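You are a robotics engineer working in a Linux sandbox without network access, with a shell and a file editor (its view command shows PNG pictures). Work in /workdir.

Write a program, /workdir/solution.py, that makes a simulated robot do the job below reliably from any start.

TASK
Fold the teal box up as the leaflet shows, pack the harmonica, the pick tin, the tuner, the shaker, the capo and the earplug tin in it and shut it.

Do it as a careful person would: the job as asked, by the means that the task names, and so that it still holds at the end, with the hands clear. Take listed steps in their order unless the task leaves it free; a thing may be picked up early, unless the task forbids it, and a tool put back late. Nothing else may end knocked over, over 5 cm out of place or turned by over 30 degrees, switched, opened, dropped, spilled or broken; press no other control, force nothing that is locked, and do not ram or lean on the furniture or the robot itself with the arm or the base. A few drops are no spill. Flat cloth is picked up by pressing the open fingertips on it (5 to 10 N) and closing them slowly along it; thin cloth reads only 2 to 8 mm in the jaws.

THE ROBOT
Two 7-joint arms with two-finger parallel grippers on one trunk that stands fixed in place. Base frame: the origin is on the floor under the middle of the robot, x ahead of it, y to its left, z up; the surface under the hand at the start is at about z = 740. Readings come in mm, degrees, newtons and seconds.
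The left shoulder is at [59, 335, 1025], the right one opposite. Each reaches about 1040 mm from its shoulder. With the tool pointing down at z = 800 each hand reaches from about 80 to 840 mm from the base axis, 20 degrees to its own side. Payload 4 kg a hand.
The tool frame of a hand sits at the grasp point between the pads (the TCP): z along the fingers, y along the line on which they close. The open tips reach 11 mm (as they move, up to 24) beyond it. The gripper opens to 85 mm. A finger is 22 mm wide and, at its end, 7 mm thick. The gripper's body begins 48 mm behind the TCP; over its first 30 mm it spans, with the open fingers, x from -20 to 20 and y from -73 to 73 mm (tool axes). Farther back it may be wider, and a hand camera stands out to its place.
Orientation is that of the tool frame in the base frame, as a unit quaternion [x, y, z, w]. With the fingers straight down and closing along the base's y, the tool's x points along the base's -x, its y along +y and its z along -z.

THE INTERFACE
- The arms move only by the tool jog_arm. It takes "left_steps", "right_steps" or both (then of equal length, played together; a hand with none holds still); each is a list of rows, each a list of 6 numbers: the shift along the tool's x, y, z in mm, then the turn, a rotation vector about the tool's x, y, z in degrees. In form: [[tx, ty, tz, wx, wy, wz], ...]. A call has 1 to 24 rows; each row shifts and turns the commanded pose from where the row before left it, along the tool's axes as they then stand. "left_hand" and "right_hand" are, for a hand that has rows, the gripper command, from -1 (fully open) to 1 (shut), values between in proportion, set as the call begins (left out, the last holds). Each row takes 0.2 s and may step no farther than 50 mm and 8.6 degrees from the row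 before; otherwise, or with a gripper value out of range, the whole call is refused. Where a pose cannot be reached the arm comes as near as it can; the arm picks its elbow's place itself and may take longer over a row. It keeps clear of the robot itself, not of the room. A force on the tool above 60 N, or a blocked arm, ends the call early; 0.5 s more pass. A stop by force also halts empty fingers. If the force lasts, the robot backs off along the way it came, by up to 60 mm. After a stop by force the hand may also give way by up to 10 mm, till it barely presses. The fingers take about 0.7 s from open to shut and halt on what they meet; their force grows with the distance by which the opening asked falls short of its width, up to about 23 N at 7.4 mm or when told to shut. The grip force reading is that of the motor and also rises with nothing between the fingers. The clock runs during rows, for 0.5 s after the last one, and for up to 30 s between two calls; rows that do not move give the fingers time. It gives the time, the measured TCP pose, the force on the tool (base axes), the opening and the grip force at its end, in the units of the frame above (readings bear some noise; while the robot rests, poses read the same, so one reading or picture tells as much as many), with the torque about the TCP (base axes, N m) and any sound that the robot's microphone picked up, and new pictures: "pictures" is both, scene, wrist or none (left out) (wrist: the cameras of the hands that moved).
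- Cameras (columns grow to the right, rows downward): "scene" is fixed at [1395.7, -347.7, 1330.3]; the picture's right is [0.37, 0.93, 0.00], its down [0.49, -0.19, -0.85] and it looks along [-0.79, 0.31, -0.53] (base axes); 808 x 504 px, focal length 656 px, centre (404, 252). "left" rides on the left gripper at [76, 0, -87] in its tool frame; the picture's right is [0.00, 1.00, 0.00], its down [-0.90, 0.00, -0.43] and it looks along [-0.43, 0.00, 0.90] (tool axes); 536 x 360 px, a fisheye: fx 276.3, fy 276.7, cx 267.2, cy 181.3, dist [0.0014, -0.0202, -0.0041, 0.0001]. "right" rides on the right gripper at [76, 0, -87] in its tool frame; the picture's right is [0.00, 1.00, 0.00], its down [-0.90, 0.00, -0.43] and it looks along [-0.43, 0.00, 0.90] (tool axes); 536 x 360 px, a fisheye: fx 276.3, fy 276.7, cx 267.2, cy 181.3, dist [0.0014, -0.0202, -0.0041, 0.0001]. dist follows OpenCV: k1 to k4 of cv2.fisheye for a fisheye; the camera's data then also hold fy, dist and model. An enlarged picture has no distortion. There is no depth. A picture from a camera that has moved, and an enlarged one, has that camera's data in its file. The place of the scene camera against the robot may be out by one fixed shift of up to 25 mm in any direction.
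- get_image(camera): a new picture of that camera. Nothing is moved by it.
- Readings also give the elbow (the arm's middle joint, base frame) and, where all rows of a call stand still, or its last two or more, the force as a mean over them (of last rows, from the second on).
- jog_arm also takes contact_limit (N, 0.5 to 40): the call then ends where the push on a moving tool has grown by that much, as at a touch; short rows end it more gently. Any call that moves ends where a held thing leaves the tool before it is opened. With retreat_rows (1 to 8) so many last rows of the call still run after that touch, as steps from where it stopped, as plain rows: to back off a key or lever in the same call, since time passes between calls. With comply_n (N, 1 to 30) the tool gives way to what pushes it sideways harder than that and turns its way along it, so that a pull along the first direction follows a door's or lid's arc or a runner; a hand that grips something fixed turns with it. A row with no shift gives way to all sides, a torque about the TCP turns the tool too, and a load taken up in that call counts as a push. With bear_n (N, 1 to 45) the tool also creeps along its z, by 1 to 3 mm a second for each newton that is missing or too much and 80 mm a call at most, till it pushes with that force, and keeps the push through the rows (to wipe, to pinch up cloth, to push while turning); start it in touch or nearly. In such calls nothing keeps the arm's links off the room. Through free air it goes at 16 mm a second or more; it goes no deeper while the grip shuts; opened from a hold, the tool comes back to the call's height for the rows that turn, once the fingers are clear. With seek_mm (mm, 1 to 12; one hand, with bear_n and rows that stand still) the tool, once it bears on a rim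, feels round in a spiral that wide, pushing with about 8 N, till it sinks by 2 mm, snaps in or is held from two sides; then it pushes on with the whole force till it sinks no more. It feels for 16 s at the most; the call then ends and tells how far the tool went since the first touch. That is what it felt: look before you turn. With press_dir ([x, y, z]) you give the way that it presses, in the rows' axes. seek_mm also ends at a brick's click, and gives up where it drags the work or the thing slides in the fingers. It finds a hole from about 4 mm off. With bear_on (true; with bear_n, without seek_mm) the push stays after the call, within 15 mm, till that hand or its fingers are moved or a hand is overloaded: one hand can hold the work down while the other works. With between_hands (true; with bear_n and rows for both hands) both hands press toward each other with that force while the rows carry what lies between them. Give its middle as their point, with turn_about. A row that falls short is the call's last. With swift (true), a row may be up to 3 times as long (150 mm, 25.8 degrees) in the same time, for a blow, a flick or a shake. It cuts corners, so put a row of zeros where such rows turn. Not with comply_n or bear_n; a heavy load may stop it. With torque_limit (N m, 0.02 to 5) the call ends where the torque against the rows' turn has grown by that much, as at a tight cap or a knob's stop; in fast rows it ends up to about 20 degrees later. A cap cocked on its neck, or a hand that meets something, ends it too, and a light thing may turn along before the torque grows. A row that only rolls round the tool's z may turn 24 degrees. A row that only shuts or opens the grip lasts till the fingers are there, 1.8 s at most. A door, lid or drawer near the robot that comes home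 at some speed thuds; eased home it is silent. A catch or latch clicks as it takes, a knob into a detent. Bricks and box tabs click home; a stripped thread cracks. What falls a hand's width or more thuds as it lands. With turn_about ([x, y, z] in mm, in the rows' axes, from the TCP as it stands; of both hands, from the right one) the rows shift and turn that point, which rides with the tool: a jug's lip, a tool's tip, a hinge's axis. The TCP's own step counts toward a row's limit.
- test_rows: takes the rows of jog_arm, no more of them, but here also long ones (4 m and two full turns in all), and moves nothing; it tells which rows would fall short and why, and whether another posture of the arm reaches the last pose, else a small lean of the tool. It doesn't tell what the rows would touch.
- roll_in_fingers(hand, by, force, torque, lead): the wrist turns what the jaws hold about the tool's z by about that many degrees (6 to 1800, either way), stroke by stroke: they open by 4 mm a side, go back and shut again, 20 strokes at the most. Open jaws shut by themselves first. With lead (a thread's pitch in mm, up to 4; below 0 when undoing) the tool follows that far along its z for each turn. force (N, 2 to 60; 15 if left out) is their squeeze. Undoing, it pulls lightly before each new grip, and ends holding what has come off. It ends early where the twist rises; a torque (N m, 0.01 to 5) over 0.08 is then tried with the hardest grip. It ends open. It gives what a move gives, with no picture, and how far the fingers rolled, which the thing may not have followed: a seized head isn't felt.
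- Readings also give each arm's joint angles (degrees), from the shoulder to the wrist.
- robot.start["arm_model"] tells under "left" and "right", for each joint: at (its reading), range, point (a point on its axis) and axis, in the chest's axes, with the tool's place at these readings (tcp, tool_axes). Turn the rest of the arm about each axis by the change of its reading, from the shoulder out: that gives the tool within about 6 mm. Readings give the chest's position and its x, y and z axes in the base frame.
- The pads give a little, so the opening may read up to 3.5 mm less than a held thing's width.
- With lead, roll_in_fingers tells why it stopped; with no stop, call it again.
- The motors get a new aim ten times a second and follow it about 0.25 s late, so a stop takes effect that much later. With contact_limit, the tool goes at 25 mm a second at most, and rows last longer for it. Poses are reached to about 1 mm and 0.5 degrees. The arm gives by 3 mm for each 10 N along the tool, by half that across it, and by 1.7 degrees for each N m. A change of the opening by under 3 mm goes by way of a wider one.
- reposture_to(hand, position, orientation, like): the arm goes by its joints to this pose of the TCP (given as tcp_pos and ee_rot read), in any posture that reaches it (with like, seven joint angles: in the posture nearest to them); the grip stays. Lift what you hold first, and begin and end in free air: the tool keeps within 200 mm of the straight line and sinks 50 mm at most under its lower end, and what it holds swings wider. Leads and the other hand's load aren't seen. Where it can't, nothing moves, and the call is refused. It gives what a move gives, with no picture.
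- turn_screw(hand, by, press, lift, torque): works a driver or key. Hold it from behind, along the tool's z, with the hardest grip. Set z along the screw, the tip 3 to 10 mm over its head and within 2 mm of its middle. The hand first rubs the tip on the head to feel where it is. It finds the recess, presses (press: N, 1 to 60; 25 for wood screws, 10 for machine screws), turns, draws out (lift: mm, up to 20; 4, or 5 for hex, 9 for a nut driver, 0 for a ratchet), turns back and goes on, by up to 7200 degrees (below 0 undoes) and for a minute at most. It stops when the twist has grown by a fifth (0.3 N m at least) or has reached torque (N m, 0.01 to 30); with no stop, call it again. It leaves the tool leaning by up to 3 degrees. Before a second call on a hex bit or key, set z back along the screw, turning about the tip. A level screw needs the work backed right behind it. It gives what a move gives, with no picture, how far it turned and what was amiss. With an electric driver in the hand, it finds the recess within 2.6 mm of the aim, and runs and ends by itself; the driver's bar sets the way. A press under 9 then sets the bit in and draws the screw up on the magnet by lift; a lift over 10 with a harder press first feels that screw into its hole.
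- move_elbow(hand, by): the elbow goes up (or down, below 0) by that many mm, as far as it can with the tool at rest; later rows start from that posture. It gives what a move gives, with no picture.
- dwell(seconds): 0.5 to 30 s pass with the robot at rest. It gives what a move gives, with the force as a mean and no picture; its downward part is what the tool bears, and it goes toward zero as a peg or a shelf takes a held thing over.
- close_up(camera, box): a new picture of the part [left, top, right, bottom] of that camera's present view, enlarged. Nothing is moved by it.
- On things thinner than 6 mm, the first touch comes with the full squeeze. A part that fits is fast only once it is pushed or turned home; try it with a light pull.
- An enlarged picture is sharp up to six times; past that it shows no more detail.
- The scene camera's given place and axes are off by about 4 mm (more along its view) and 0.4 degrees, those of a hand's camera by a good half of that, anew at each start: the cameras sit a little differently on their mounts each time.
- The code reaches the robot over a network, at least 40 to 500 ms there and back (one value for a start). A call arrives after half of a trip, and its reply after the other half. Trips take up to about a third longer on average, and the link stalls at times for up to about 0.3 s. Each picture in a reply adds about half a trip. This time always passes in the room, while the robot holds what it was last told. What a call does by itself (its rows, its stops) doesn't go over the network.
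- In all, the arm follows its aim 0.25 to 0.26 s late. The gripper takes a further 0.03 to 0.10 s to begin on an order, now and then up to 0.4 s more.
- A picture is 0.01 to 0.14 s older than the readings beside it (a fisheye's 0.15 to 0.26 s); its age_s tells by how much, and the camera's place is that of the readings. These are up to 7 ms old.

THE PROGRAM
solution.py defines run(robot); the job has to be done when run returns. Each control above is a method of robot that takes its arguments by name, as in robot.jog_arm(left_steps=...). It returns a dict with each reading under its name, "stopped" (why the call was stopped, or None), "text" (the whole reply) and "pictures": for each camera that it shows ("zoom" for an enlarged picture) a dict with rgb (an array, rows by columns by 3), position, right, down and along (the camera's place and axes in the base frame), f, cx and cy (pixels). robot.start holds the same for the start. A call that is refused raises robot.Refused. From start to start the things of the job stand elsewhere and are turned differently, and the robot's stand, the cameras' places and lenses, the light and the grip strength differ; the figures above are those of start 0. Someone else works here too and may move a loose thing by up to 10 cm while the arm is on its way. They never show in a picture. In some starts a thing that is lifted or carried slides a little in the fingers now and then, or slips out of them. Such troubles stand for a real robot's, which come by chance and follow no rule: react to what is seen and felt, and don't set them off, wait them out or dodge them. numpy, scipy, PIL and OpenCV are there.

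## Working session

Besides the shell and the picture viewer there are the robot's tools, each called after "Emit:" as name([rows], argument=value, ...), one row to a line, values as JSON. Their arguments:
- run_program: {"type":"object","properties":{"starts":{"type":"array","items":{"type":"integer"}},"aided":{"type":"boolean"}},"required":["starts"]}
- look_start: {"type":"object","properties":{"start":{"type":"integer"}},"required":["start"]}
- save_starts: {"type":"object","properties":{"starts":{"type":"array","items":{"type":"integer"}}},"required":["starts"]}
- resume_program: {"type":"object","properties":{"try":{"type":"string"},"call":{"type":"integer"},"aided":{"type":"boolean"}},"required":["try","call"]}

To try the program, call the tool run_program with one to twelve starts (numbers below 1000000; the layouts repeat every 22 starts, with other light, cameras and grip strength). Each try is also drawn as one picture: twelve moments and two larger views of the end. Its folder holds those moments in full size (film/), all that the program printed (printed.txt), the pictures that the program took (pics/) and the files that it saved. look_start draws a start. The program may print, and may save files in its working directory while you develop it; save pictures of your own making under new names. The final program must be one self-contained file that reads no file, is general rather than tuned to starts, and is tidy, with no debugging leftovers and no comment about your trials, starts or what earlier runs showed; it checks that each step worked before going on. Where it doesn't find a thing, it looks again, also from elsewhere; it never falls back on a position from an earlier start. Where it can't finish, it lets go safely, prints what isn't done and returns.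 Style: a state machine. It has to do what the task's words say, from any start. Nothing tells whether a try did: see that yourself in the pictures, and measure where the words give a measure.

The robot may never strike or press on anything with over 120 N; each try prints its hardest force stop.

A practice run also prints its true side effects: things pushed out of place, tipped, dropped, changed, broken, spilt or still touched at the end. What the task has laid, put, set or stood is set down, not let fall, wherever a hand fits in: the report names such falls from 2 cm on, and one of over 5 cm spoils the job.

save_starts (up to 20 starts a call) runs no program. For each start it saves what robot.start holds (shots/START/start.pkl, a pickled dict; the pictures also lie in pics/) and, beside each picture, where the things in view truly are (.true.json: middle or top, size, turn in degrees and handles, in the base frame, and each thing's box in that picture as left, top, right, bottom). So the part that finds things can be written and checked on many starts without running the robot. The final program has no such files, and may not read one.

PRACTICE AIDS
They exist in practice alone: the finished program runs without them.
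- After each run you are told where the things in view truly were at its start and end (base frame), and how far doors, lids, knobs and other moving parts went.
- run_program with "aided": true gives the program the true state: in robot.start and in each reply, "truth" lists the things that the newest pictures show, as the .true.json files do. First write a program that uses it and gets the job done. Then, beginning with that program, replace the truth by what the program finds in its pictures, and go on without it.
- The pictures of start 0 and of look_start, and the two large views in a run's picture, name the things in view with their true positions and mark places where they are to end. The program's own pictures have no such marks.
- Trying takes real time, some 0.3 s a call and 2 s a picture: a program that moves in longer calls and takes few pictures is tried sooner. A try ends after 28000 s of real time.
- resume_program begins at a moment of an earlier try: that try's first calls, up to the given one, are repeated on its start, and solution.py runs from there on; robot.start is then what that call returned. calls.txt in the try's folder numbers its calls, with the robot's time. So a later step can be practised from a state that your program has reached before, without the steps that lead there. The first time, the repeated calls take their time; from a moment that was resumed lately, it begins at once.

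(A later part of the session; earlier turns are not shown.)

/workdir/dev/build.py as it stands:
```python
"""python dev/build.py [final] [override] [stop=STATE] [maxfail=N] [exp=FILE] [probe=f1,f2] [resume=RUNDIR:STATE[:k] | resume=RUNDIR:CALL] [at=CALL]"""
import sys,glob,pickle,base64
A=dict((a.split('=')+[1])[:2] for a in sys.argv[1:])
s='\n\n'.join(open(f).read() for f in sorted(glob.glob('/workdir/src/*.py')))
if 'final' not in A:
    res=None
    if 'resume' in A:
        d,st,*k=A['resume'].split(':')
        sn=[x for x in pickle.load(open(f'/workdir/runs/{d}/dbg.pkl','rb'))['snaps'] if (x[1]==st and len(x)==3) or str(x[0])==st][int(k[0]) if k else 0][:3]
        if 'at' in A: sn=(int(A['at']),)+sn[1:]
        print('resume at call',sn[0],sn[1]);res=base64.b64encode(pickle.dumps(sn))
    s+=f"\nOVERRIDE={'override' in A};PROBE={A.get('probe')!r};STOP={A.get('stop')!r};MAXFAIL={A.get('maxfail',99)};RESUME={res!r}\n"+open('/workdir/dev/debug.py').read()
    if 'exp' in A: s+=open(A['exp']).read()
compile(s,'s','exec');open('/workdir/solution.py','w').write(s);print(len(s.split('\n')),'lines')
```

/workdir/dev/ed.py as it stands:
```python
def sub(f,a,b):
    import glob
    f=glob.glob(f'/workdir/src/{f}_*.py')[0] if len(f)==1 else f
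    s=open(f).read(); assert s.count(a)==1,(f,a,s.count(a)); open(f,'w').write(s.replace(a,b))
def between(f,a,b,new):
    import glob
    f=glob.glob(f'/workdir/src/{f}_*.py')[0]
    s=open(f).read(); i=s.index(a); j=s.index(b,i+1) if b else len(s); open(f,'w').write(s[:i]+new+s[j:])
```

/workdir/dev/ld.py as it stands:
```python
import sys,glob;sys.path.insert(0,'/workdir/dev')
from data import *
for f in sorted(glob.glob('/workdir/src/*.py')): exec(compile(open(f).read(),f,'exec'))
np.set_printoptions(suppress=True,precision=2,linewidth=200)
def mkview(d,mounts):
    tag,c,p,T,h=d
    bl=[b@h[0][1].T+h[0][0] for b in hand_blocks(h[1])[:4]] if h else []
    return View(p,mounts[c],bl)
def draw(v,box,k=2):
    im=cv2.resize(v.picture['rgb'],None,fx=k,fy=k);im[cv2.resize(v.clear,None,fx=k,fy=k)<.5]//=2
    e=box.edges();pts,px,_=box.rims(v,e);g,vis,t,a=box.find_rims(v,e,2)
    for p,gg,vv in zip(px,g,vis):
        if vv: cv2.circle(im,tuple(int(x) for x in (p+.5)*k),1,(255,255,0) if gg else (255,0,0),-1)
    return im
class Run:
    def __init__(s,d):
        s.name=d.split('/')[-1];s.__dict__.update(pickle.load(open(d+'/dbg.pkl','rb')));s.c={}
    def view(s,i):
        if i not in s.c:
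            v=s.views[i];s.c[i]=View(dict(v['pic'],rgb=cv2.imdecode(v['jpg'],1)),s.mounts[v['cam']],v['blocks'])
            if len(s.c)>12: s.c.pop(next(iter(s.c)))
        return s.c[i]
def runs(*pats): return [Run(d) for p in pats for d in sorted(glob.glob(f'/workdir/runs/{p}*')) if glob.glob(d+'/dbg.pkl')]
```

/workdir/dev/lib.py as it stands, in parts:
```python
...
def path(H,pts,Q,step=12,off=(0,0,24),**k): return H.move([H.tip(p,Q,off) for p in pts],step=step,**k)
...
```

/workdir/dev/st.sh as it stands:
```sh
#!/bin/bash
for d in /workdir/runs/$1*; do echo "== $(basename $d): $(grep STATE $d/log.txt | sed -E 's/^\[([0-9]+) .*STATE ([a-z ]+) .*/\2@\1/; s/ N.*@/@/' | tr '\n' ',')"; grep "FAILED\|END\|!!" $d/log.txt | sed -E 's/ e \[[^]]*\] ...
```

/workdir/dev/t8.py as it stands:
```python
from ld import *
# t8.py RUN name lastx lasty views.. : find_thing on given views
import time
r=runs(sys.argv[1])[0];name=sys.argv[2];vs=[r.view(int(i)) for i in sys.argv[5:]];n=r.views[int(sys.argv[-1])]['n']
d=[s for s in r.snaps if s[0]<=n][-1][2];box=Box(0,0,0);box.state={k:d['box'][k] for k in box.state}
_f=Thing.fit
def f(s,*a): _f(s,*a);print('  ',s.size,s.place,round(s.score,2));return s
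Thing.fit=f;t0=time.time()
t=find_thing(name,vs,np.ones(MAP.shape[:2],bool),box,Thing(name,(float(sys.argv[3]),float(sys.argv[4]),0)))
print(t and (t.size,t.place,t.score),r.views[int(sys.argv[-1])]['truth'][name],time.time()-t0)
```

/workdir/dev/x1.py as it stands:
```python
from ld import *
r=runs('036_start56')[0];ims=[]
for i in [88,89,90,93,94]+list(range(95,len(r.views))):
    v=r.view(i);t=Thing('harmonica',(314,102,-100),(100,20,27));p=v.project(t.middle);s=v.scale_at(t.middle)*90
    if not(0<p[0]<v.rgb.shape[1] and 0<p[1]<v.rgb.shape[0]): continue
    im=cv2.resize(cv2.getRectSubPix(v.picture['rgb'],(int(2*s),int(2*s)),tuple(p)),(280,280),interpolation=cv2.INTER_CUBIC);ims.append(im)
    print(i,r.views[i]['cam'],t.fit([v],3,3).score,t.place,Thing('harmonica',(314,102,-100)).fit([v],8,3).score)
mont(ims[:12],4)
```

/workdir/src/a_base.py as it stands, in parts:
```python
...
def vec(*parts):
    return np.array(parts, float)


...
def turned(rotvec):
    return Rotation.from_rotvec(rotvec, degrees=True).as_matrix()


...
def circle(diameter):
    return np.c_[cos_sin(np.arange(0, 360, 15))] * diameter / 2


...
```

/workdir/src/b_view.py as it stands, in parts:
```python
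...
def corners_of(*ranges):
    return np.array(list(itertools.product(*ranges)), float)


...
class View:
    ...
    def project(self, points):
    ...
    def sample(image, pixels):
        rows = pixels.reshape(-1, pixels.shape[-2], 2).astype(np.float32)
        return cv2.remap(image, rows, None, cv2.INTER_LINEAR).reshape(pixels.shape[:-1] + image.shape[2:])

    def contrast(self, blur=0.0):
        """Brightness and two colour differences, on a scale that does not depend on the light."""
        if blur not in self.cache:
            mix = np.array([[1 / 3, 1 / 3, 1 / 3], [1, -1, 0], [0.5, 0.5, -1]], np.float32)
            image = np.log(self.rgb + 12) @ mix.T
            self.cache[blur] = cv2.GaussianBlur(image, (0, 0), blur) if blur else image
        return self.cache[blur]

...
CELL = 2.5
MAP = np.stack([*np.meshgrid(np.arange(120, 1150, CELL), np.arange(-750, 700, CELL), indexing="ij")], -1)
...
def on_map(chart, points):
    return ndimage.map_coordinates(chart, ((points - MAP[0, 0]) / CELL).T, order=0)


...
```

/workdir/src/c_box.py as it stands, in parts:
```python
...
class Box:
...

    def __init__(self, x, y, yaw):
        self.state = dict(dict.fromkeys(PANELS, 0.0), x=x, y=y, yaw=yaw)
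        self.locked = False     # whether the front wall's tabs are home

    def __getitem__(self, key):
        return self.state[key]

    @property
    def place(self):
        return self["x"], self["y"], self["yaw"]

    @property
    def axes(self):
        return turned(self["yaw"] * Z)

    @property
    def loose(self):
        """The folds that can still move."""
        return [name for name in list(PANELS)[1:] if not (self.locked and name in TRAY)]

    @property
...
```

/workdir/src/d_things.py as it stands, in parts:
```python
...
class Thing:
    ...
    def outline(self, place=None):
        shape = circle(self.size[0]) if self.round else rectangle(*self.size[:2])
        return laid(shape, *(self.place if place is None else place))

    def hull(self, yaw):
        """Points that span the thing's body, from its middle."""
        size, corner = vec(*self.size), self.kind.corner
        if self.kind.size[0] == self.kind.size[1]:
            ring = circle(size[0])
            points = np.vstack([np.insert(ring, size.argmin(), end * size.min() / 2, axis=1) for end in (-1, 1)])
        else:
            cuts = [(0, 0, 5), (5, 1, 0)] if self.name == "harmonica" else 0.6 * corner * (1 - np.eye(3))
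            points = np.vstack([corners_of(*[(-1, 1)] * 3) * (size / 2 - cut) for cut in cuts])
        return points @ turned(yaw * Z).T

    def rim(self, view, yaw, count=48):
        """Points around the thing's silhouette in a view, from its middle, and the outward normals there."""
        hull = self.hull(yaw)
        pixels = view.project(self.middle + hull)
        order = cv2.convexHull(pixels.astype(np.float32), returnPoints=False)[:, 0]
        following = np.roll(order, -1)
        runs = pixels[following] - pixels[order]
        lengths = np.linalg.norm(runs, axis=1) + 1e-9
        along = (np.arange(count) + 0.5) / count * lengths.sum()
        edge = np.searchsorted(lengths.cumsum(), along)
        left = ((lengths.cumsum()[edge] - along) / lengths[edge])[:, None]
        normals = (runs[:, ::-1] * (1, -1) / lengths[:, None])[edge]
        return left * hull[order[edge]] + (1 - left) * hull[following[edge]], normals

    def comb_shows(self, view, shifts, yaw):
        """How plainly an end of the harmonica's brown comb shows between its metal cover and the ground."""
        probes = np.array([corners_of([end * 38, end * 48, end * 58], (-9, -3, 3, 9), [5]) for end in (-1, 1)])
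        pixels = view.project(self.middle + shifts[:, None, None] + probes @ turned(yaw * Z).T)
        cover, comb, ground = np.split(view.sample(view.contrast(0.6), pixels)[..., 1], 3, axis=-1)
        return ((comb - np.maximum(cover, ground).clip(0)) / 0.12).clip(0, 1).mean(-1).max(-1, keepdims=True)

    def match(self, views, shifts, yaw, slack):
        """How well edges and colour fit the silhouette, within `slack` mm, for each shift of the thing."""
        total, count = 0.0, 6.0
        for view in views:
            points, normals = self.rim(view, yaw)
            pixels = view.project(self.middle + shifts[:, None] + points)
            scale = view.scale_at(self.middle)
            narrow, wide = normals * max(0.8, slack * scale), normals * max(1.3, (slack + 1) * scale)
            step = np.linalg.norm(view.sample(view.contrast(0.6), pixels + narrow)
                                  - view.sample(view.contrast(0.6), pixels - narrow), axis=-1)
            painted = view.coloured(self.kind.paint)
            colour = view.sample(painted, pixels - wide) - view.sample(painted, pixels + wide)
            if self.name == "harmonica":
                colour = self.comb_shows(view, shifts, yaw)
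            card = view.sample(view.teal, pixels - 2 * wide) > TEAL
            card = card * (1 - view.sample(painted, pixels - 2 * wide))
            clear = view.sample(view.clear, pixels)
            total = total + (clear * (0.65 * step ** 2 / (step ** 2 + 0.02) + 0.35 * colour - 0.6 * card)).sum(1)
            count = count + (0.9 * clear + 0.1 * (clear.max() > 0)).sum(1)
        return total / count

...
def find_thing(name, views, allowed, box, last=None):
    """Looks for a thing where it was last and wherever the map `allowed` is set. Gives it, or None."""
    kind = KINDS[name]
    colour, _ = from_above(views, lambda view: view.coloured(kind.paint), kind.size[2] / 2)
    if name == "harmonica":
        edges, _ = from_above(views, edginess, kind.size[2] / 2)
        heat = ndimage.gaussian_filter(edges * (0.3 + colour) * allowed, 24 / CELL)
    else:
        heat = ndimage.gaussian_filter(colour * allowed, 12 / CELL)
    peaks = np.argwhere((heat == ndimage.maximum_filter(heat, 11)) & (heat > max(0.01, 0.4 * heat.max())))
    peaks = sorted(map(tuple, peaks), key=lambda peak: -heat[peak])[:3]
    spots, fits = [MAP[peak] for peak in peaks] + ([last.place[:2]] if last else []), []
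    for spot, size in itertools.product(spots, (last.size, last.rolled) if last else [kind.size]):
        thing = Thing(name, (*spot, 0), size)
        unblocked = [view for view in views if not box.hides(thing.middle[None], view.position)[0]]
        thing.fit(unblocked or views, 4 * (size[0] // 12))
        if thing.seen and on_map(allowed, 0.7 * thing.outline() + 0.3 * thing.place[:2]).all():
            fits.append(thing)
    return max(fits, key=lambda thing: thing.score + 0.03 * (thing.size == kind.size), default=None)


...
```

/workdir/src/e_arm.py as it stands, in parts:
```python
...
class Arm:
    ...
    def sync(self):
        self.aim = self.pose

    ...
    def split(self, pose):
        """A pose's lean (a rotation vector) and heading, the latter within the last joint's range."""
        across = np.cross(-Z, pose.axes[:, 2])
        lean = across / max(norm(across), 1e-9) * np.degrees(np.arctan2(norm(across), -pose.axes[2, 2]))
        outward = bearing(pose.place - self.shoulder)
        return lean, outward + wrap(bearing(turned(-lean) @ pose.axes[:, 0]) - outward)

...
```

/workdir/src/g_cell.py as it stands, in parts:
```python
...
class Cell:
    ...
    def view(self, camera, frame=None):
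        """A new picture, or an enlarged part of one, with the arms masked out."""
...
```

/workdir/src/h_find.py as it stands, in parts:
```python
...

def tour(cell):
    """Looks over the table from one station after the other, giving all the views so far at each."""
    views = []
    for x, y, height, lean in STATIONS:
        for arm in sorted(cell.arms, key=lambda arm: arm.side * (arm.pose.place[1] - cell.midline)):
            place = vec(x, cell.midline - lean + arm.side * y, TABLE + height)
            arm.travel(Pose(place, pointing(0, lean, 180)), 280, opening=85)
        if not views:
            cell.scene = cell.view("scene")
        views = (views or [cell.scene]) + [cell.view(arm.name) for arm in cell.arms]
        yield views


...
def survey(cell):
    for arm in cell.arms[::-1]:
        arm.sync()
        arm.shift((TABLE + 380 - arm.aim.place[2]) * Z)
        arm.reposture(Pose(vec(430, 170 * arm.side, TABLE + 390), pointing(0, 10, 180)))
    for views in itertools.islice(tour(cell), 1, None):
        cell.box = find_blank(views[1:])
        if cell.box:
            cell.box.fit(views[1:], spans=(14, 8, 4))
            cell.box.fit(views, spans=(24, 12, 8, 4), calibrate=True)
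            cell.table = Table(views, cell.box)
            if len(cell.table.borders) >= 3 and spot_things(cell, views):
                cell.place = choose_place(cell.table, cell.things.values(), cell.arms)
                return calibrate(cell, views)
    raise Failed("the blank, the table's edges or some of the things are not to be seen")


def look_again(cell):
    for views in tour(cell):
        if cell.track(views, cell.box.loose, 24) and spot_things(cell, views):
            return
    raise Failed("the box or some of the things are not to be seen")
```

View /workdir/pics/m.png

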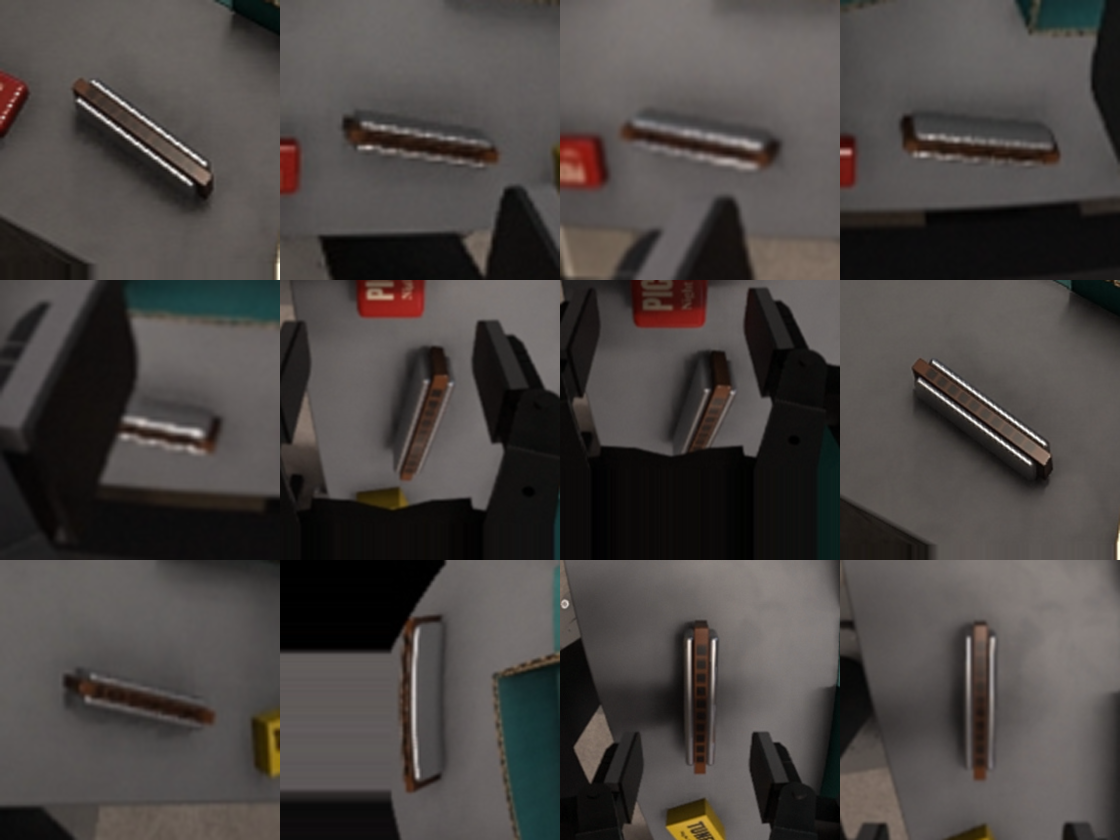

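```bash
cd /workdir; cat > /tmp/ed4.py <<'EOF'
import sys;sys.path.insert(0,'/workdir/dev')
from ed import *
sub('d','''    @property
    def rolled(self):''','''    @property
    def on_side(self):
        return self.size != self.kind.size

    @property
    def rolled(self):''')
between('d','        size, corner = vec(*self.size)','    def rim(','''        size = vec(*self.kind.size)
        if size[0] == size[1]:
            points = np.vstack([np.insert(circle(size[0]), 2, end * size[2] / 2, axis=1) for end in (-1, 1)])
        else:
            cuts = [(0, 0, 5), (5, 1, 0)] if self.name == "harmonica" else 0.6 * self.kind.corner * (1 - np.eye(3))
            points = np.vstack([corners_of(*[(-1, 1)] * 3) * (size / 2 - cut) for cut in cuts])
        return points @ (turned(yaw * Z) @ turned(90 * self.on_side * X)).T

''')
between('d','    def comb_shows(','    def match(','''    def comb_shows(self, view, shifts, yaw):
        """How plainly the harmonica's brown comb shows as a stripe: at one end or, on its side, along its top."""
        if self.on_side:
            probes = [corners_of((-9, 0, 9), range(-46, 47, 4), [13.5])[:, [1, 0, 2]]]
        else:
            probes = [corners_of([end * 38, end * 48, end * 58], (-9, -3, 3, 9), [5]) for end in (-1, 1)]
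        pixels = view.project(self.middle + shifts[:, None, None] + probes @ turned(yaw * Z).T)
        before, comb, after = np.split(view.sample(view.contrast(0.6), pixels)[..., 1], 3, axis=-1)
        plain = ((comb - np.maximum(before, after).clip(0)) / 0.12).clip(0, 1) * (comb < 0.8)
        return plain.mean(-1).max(-1, keepdims=True)

''')
sub('d','thing.score + 0.03 * (thing.size == kind.size)','thing.score - 0.03 * thing.on_side')
sub('d','on_map(allowed, 0.7 * thing.outline() + 0.3 * thing.place[:2]).all()','on_map(allowed, np.linspace(thing.place[:2], thing.outline(), 8, endpoint=False)).all()')
sub('b','((points - MAP[0, 0]) / CELL).T','((points - MAP[0, 0]) / CELL).T')
EOF
python /tmp/ed4.py; cd dev; python x1.py;  python t8.py 036_start56 harmonica 360 65 88 89 90;python t8.py 036_start56 harmonica 360 65 88 89 90 91 92 93 94
```

```text
88 scene 0.6531160987525396 [311.    98.25  80.  ] 0.5319278264630881
89 left 0.6224327149456144 [315.12 101.62  81.12] 0.3778016467706925
90 right 0.579189799144177 [314.75 101.62  78.88] 0.4183551225428769
93 left 0.6185667380982873 [313.62 100.88  79.62] 0.5311448598327254
94 right 0.4521024554525726 [314.75 101.25  80.38] 0.5414430690360906
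95 right 0.6707982805915751 [309.88 101.62  80.75] 0.3536131192019382
96 right 0.5001274617373205 [310.25 100.5   80.  ] 0.30986178007526516
97 scene 0.7259154296998362 [311.38 100.5   80.  ] 0.46048115893783204
98 left 0.5854426260794737 [315.88 101.62  80.75] 0.40070174324675123
101 right 0.6722809988966892 [316.62 101.25  80.75] 0.7124342071124092
102 right 0.6290527759633829 [310.25 102.38  80.75] 0.37313787050186165
103 right 0.6080938397462741 [314.75 101.62  80.38] 0.38834198255910485
104 scene 0.6841678953745002 [311.    99.75  80.  ] 0.46600134822860223
   (100, 27, 20) [1157.     97.     75.38] 0.55
   (100, 20, 27) [1156.    135.5    88.88] 0.69
   (100, 27, 20) [ 157.5  -447.5    64.12] 0.34
   (100, 20, 27) [ 152. -492.  -72.] 0.29
   (100, 27, 20) [310.5 103.   81. ] 0.43
   (100, 20, 27) [313.5  101.    79.88] 0.61
   (100, 27, 20) [357.   69.5  -9. ] 0.47
   (100, 20, 27) [317.5  102.    84.38] 0.45
((100, 20, 27), array([313.5 , 101.  ,  79.88]), 0.6127193355467904) {'name': 'harmonica', 'centre': [314.0, 102.0, 753.0], 'size': [100.0, 27.0, 20.0], 'yaw': -100.0, 'tilt': 90, 'foot_top_z': [740.0, 767.0]} 1.647897481918335
   (100, 27, 20) [972.5    9.    59.62] 0.33
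   (100, 20, 27) [948.5  -24.5   68.62] 0.27
   (100, 27, 20) [1065.    574.5     1.12] 0.43
   (100, 20, 27) [1065.5  569.     0. ] 0.42
   (100, 27, 20) [ 157.5  -447.5    64.12] 0.34
   (100, 20, 27) [ 151.5  -490.5   -73.12] 0.26
   (100, 27, 20) [319.5  100.5   78.75] 0.44
   (100, 20, 27) [317.5  102.5   77.62] 0.52
((100, 20, 27), array([317.5 , 102.5 ,  77.62]), 0.521080082148568) {'name': 'harmonica', 'centre': [314.0, 102.0, 753.0], 'size': [100.0, 27.0, 20.0], 'yaw': -100.0, 'tilt': 90, 'foot_top_z': [740.0, 767.0]} 3.849696159362793
```

```bash
cd /workdir; cat > dev/lint.py <<'EOF'
import ast,builtins,symtable,re,glob
s='\n\n'.join(open(f).read() for f in sorted(glob.glob('/workdir/src/*.py')))
top=symtable.symtable(s,'s','exec');G={x.get_name() for x in top.get_symbols() if x.is_assigned() or x.is_imported() or x.is_namespace()}
def walk(t):
    for x in t.get_symbols():
        if x.is_global() and x.is_referenced() and x.get_name() not in G and not hasattr(builtins,x.get_name()): print('undefined',t.get_name(),x.get_name())
    for c in t.get_children(): walk(c)
walk(top)
T=ast.parse(s);defs=G|{n.name for n in ast.walk(T) if isinstance(n,ast.FunctionDef)}
for g in defs:
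    if len(re.findall(r'\b'+g+r'\b',s))<2 and not g.startswith('__'): print('unused',g)
for i,l in enumerate(s.split('\n')):
    if len(l)>124: print('long',len(l),l.strip()[:50])
EOF
python dev/lint.py; cat > /tmp/e1.py <<'EOF'

def prep(cell):
    for a in cell.arms: a.sync()
    cell.things['harmonica'].place = vec(352, 65, 0)
    look_again(cell)
EOF
python dev/build.py resume=036_start56:pack:0 at=330 exp=/tmp/e1.py maxfail=2
```

```text
resume at call 330 pack
1854 lines
```

Emit:
resume_program(try="036_start56", call=330, aided=true)

```text
start 56: the program ran to its end; ended at 934 s after 241 calls; force stops 0; side effects: none; picture: runs/037_start56/film.png
truly, at the start (base frame, mm): teal box middle [637.0, 41.0, 741.0], turned -15.0 degrees; harmonica middle [390.0, 99.0, 750.0], turned -14.0 degrees; teal box inside top [638.0, 43.0, 743.0], turned -15.0 degrees; pick tin middle [342.0, 205.0, 748.0], turned -10.0 degrees; tuner middle [362.0, 1.0, 751.0], turned -19.0 degrees; shaker middle [961.0, -7.0, 750.0], turned 65.0 degrees; capo middle [909.0, 290.0, 749.0], turned -81.0 degrees; earplug tin middle [852.0, 55.0, 749.0], turned 93.0 degrees; leaflet middle [627.0, 495.0, 873.0], turned 0.0 degrees; teal box left lid wing middle [581.0, 252.0, 741.0], turned to 0.0 degrees (shut 90.0, open 0.0); teal box inner wall middle [598.0, -102.0, 741.0], turned to -0.0 degrees (shut 90.0, open 0.0); teal box wall top middle [605.0, -76.0, 741.0], turned to -0.0 degrees (shut 90.0, open 0.0); teal box left front ear middle [496.0, -21.0, 741.0], turned to -0.0 degrees (shut 90.0, open 0.0); teal box front wall middle [612.0, -50.0, 741.0], turned to -0.0 degrees (shut 90.0, open 0.0); teal box left back ear middle [547.0, 164.0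, 741.0], turned to 0.0 degrees (shut 90.0, open 0.0); teal box lid flap middle [709.0, 303.0, 741.0], turned to 0.0 degrees (shut 90.0, open 0.0)
truly, at the end (base frame, mm): teal box middle [513.0, 3.0, 741.0], turned -3.0 degrees; teal box wall top middle [509.0, -65.0, 789.0], turned to 86.6 degrees (shut 90.0, open 0.0); teal box front wall middle [509.0, -68.0, 765.0], turned to 89.4 degrees (shut 90.0, open 0.0); teal box inner wall middle [509.0, -61.0, 766.0], turned to 92.5 degrees (shut 90.0, open 0.0); teal box lid flap middle [509.0, -57.0, 768.0], turned to 86.6 degrees (shut 90.0, open 0.0); teal box back wall middle [517.0, 76.0, 765.0], turned to 87.3 degrees (shut 90.0, open 0.0); teal box left front ear middle [441.0, -61.0, 765.0], turned to 89.6 degrees (shut 90.0, open 0.0); teal box right back ear middle [587.0, 68.0, 765.0], turned to 89.4 degrees (shut 90.0, open 0.0); teal box lid middle [513.0, 11.0, 788.0], turned to 93.0 degrees (shut 90.0, open 0.0); teal box right lid wing middle [603.0, 2.0, 770.0], turned to 95.2 degrees (shut 90.0, open 0.0); teal box left lid wing middle [421.0, 13.0, 770.0], turned to 90.1 degrees (shut 90.0, open 0.0); teal box right side middle [610.0, -2.0, 765.0], turned to 89.2 degrees (shut 90.0, open 0.0); teal box left side middle [416.0, 9.0, 765.0], turned to 89.2 degrees (shut 90.0, open 0.0); leaflet middle [627.0, 495.0, 873.0], turned 0.0 degrees
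truly, parts that move: teal box left lid wing turns from 90 (shut) to 0 (open) degrees: 0 at the start, 0 to 159.6 on the way, 90.1 at the end; teal box inner wall turns from 90 (shut) to 0 (open) degrees: -0 at the start, -1.7 to 109.4 on the way, 92.5 at the end; teal box wall top turns from 90 (shut) to 0 (open) degrees: -0 at the start, -1.1 to 92.4 on the way, 86.6 at the end; teal box left front ear turns from 90 (shut) to 0 (open) degrees: -0 at the start, -23.5 to 155.6 on the way, 89.6 at the end; teal box front wall turns from 90 (shut) to 0 (open) degrees: -0 at the start, -0.2 to 90.6 on the way, 89.4 at the end; teal box left back ear turns from 90 (shut) to 0 (open) degrees: 0 at the start, -23.4 to 155.7 on the way, 89.4 at the end; teal box lid flap turns from 90 (shut) to 0 (open) degrees: 0 at the start, 0 to 103.2 on the way, 86.6 at the end; teal box lid turns from 90 (shut) to 0 (open) degrees: -0 at the start, -0.4 to 93 on the way, 93 at the end
END done
```

```bash
cd /workdir; dev/st.sh 037; grep "LOOK\| fit" runs/037_start56/log.txt | cut -c1-170 | sed -E 's/ +/ /g' | awk 'NR%2==1 || /LOOK/' | head -70
```

```text
== 037_start56: pack@336,shut@523,
[560 911s] . shut/tuck_flap R tip [ 1.3 -28.5 72. ] F [ 0.3 -3.3 2. ] g 46 !! stopped in row 5 (right hand): the held thing left the tool
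[571 933s] END done
[336 561s] LOOK prep/look_again/track v1 ['bw', 'l', 'f'] True q 0.80 2.3s fw=91 wt=90(87) iw=95(92) f=55(52) ns=89 nfe=95(90) nbe=92(89) nW=93(91) fs=90 ffe=95(90) fbe=9
[336 561s] fit prep/look_again/spot_things/find_thing v3 capo [905. 287.5 -81. ] 0.72 err [-4. -2.5] 0 z [740.0, 759.0] tilt 0
[336 561s] fit prep/look_again/spot_things/find_thing v3 capo [1071. 82. -85.5] 0.52 err [ 162. -208.] -4 z [740.0, 759.0] tilt 0
[336 561s] fit prep/look_again/spot_things/find_thing v3 capo [905. 287.5 -81. ] 0.72 err [-4. -2.5] 0 z [740.0, 759.0] tilt 0
[336 561s] fit prep/look_again/spot_things/find_thing v3 earplug tin [844. 53.5 -81. ] 0.80 err [-8. -1.5] 6 z [740.0, 759.0] tilt 0
[336 561s] fit prep/look_again/spot_things/find_thing v3 earplug tin [844. 53.5 -81. ] 0.80 err [-8. -1.5] 6 z [740.0, 759.0] tilt 0
[336 561s] fit prep/look_again/spot_things/find_thing v3 pick tin [300.5 208. -88.9] 0.58 err [5.5 1. ] 1 z [740.0, 757.0] tilt 0
[336 561s] fit prep/look_again/spot_things/find_thing v3 pick tin [300.5 208. -88.9] 0.58 err [5.5 1. ] 1 z [740.0, 757.0] tilt 0
[336 561s] fit prep/look_again/spot_things/find_thing v3 tuner [296. -24. -75.4] 0.61 err [5. 1.] -0 z [740.0, 762.0] tilt 0
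[336 561s] fit prep/look_again/spot_things/find_thing v3 tuner [296. -24. -75.4] 0.61 err [5. 1.] -0 z [740.0, 762.0] tilt 0
[336 561s] fit prep/look_again/spot_things/find_thing v3 shaker [979.5 0.5 -21.4] 0.48 err [18.5 7.5] -86 z [740.0, 761.0] tilt 0
[336 561s] fit prep/look_again/spot_things/find_thing v3 harmonica [313.5 102. 79.9] 0.61 err [-0.5 0. ] -0 z [740.0, 767.0] tilt 90
[336 561s] fit prep/look_again/spot_things/find_thing v3 harmonica [314. 101. 79.9] 0.61 err [ 0. -1.] -0 z [740.0, 767.0] tilt 90
[343 579s] fit pack/pick_up/recheck v5 pick tin [295. 205.5 -90. ] 0.78 err [ 0. -1.5] 0 z [740.0, 757.0] tilt 0
[350 589s] LOOK pack/look/track v6 [] True q 0.76 0.2s fw=91 wt=90(87) iw=95(92) f=53 ns=89 nfe=95(90) nbe=90 nW=93 fs=90 ffe=95 fbe=91 fW=98(97) x=508 y=18 yaw=-3
[352 591s] fit pack/set_down v9 pick tin [562.1 -7.2 84.7] 0.67 err [ 0.1 -1.2] -2 z [770.0, 787.0] tilt 0
[360 602s] fit pack/pick_up/recheck v11 harmonica [313.5 101.5 82.1] 0.59 err [-0.5 -0.5] 2 z [740.0, 767.0] tilt 90
[369 612s] LOOK pack/look/track v13 [] True q 0.82 0.2s fw=91 wt=90(87) iw=95(92) f=52 ns=89 nfe=95(90) nbe=91(89) nW=93 fs=90 ffe=95(90) fbe=90 fW=98 x=508 y=18 yaw=-3
[377 622s] fit pack/set_down/recheck v17 harmonica [443.7 26.7 88. ] 0.70 err [-0.3 -0.3] 1 z [743.0, 770.0] tilt 90
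[382 633s] fit pack/pick_up/slide/recheck v19 earplug tin [852. 55. 0.] 0.83 err [0. 0.] 87 z [740.0, 759.0] tilt 0
[391 647s] fit pack/pick_up/slide/recheck v21 earplug tin [749.4 97.6 0. ] 0.78 err [-0.6 -0.4] 87 z [740.0, 759.0] tilt 0
[400 658s] fit pack/pick_up/recheck v23 earplug tin [714.7 118.6 0. ] 0.72 err [-0.3 -0.4] 87 z [740.0, 759.0] tilt 0
[407 667s] LOOK pack/look/track v24 [] True q 0.63 0.2s fw=91 wt=90(87) iw=95(92) f=50 ns=89 nfe=95(90) nbe=90 nW=91 fs=90 ffe=95 fbe=90 fW=98 x=508 y=18 yaw=-3
[409 670s] fit pack/set_down v27 earplug tin [564.3 44.8 86.9] 0.52 err [ 0.3 -0.2] 72 z [770.0, 789.0] tilt 0
[417 682s] fit pack/pick_up/slide/recheck v29 capo [909. 290. -81.] 0.69 err [0. 0.] 0 z [740.0, 759.0] tilt 0
[425 695s] fit pack/pick_up/slide/recheck v31 capo [801.9 301.9 -81. ] 0.79 err [-0.1 -0.1] 0 z [740.0, 759.0] tilt 0
[433 708s] fit pack/pick_up/recheck v33 capo [751.9 302.4 -81. ] 0.80 err [-0.1 0.4] 0 z [740.0, 759.0] tilt 0
[442 720s] LOOK pack/look/track v35 [] True q 0.74 0.2s fw=91 wt=90(87) iw=95(92) f=50(52) ns=89 nfe=95(90) nbe=89 nW=92 fs=90 ffe=95 fbe=89 fW=99(97) x=512 y=18 yaw=-3
[450 730s] fit pack/set_down/recheck v39 capo [500.9 -14.4 -2.9] 0.75 err [-0.1 -0.4] 0 z [743.0, 762.0] tilt 0
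[456 738s] fit pack/pick_up/slide/recheck/find_thing v42 shaker [962. -7.5 64.1] 0.82 err [ 1. -0.5] -1 z [740.0, 761.0] tilt 0
[456 738s] fit pack/pick_up/slide/recheck/find_thing v42 shaker [962. -8. 64.1] 0.82 err [ 1. -1.] -1 z [740.0, 761.0] tilt 0
[459 748s] fit pack/pick_up/slide/recheck v43 shaker [959.5 -8.5 65.2] 0.74 err [-1.5 -1.5] 0 z [740.0, 761.0] tilt 0
[467 763s] fit pack/pick_up/slide/recheck v45 shaker [857.9 -49.6 65.2] 0.74 err [-1.1 -0.6] 0 z [740.0, 761.0] tilt 0
[475 777s] fit pack/pick_up/slide/recheck v47 shaker [748.4 -49.6 65.2] 0.76 err [-0.6 -0.6] 0 z [740.0, 761.0] tilt 0
[483 788s] fit pack/pick_up/recheck v49 shaker [694.8 -56.8 65.2] 0.75 err [-0.2 -0.8] 0 z [740.0, 761.0] tilt 0
[492 798s] LOOK pack/look/track v51 [] True q 0.81 0.2s fw=91 wt=90(87) iw=95(92) f=52 ns=89 nfe=95(90) nbe=89 nW=93 fs=90 ffe=95(90) fbe=90 fW=99(97) x=512 y=13 yaw=-3
[500 809s] fit pack/set_down/recheck v55 shaker [490.2 31.4 87.2] 0.82 err [ 0.2 -1.6] 0 z [743.0, 764.0] tilt 0
[505 818s] fit pack/pick_up/recheck v57 tuner [290.5 -24.5 -74.2] 0.85 err [-0.5 0.5] 1 z [740.0, 762.0] tilt 0
[512 827s] LOOK pack/look/track v58 [] True q 0.74 0.2s fw=91 wt=90(87) iw=95(92) f=52 ns=89 nfe=95(90) nbe=91(89) nW=92 fs=90 ffe=95(90) fbe=90 fW=97 x=513 y=13 yaw=-3
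[514 830s] fit pack/set_down v61 tuner [528.5 33.1 85.8] 0.70 err [-0.5 0.1] -1 z [771.0, 793.0] tilt 0
[523 845s] fit pack v63 pick tin [570.8 -12.3 86.7] 0.73 err [ 1.8 -1.3] -0 z [743.0, 760.0] tilt 0
[523 845s] fit pack v63 shaker [489.6 33.1 86.7] 0.83 err [-0.4 0.1] -0 z [743.0, 764.0] tilt 0
[523 845s] fit pack v63 earplug tin [573.9 38.7 87.2] 0.65 err [ 1.9 -0.3] 72 z [743.0, 762.0] tilt 0
[526 845s] LOOK shut/look/track v64 [] True q 0.76 0.2s fw=91 wt=90(87) iw=95(92) f=52 ns=89 nfe=95(90) nbe=91(89) nW=92 fs=90 ffe=95(90) fbe=91 fW=99(97) x=513 y=13 yaw=
[533 857s] LOOK shut/bring_lid_over/crease/hold/look/track v67 [] True q 0.76 0.2s fw=91 wt=90(87) iw=95(92) f=49(52) ns=89 nfe=95(91) nbe=89 nW=91 fs=90 ffe=95(91) fbe=8
[543 871s] LOOK shut/bring_lid_over/crease/look/track v70 ['l'] True q 0.78 1.1s fw=91 wt=90(87) iw=95(92) l=29 f=55 ns=89 nfe=95(91) nbe=89 nW=92 fs=90 ffe=95(91) fbe=89
[554 897s] LOOK shut/bring_lid_over/look/track v73 ['l'] True q 0.67 0.9s fw=91 wt=90(87) iw=95(92) bw=90 l=65 f=53(54) ns=89 nfe=95 nbe=90 nW=93(90) fs=90 ffe=95(90) fbe
[571 933s] LOOK shut/look/track v76 ['l'] True q 0.63 0.9s fw=91 wt=90(87) iw=95(92) bw=85(87) l=92 f=98(87) ns=89 nfe=95(90) nbe=90 nW=93(90) fs=90 ffe=95 fbe=90 fW=97(9
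```

View /workdir/runs/037_start56/film.png

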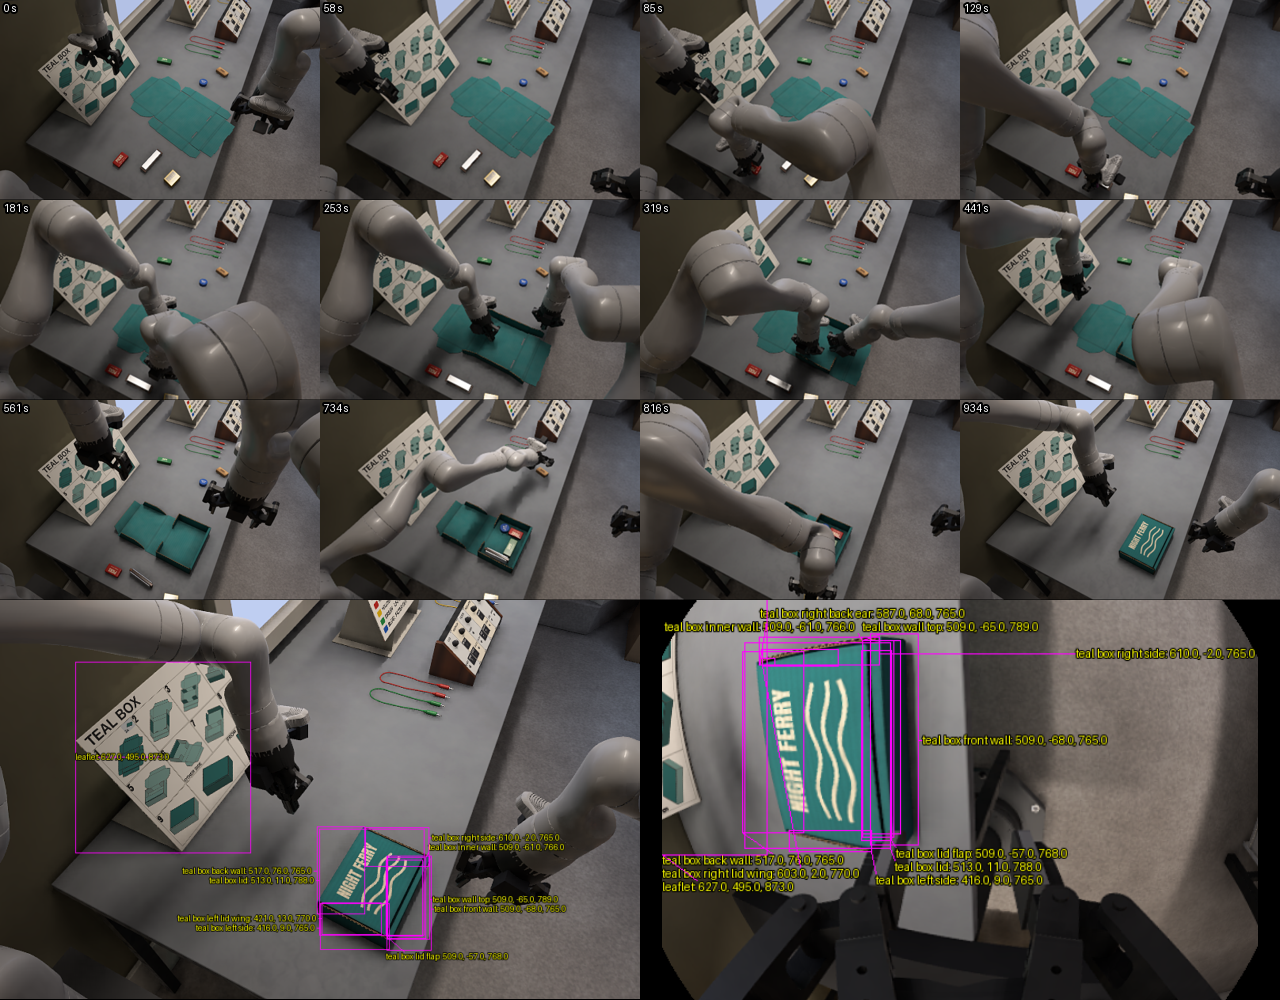

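```bash
cd /workdir; cat > /tmp/ed5.py <<'EOF'
import sys;sys.path.insert(0,'/workdir/dev')
from ed import *
sub('h','giving all the views so far at each."""','giving all the views so far from the second on."""')
sub('h','        yield views\n','        if len(views) > 3:\n            yield views\n')
sub('h','itertools.islice(tour(cell), 1, None)','tour(cell)')
EOF
python /tmp/ed5.py; python dev/lint.py; python dev/build.py maxfail=3
```

```text
1850 lines
```

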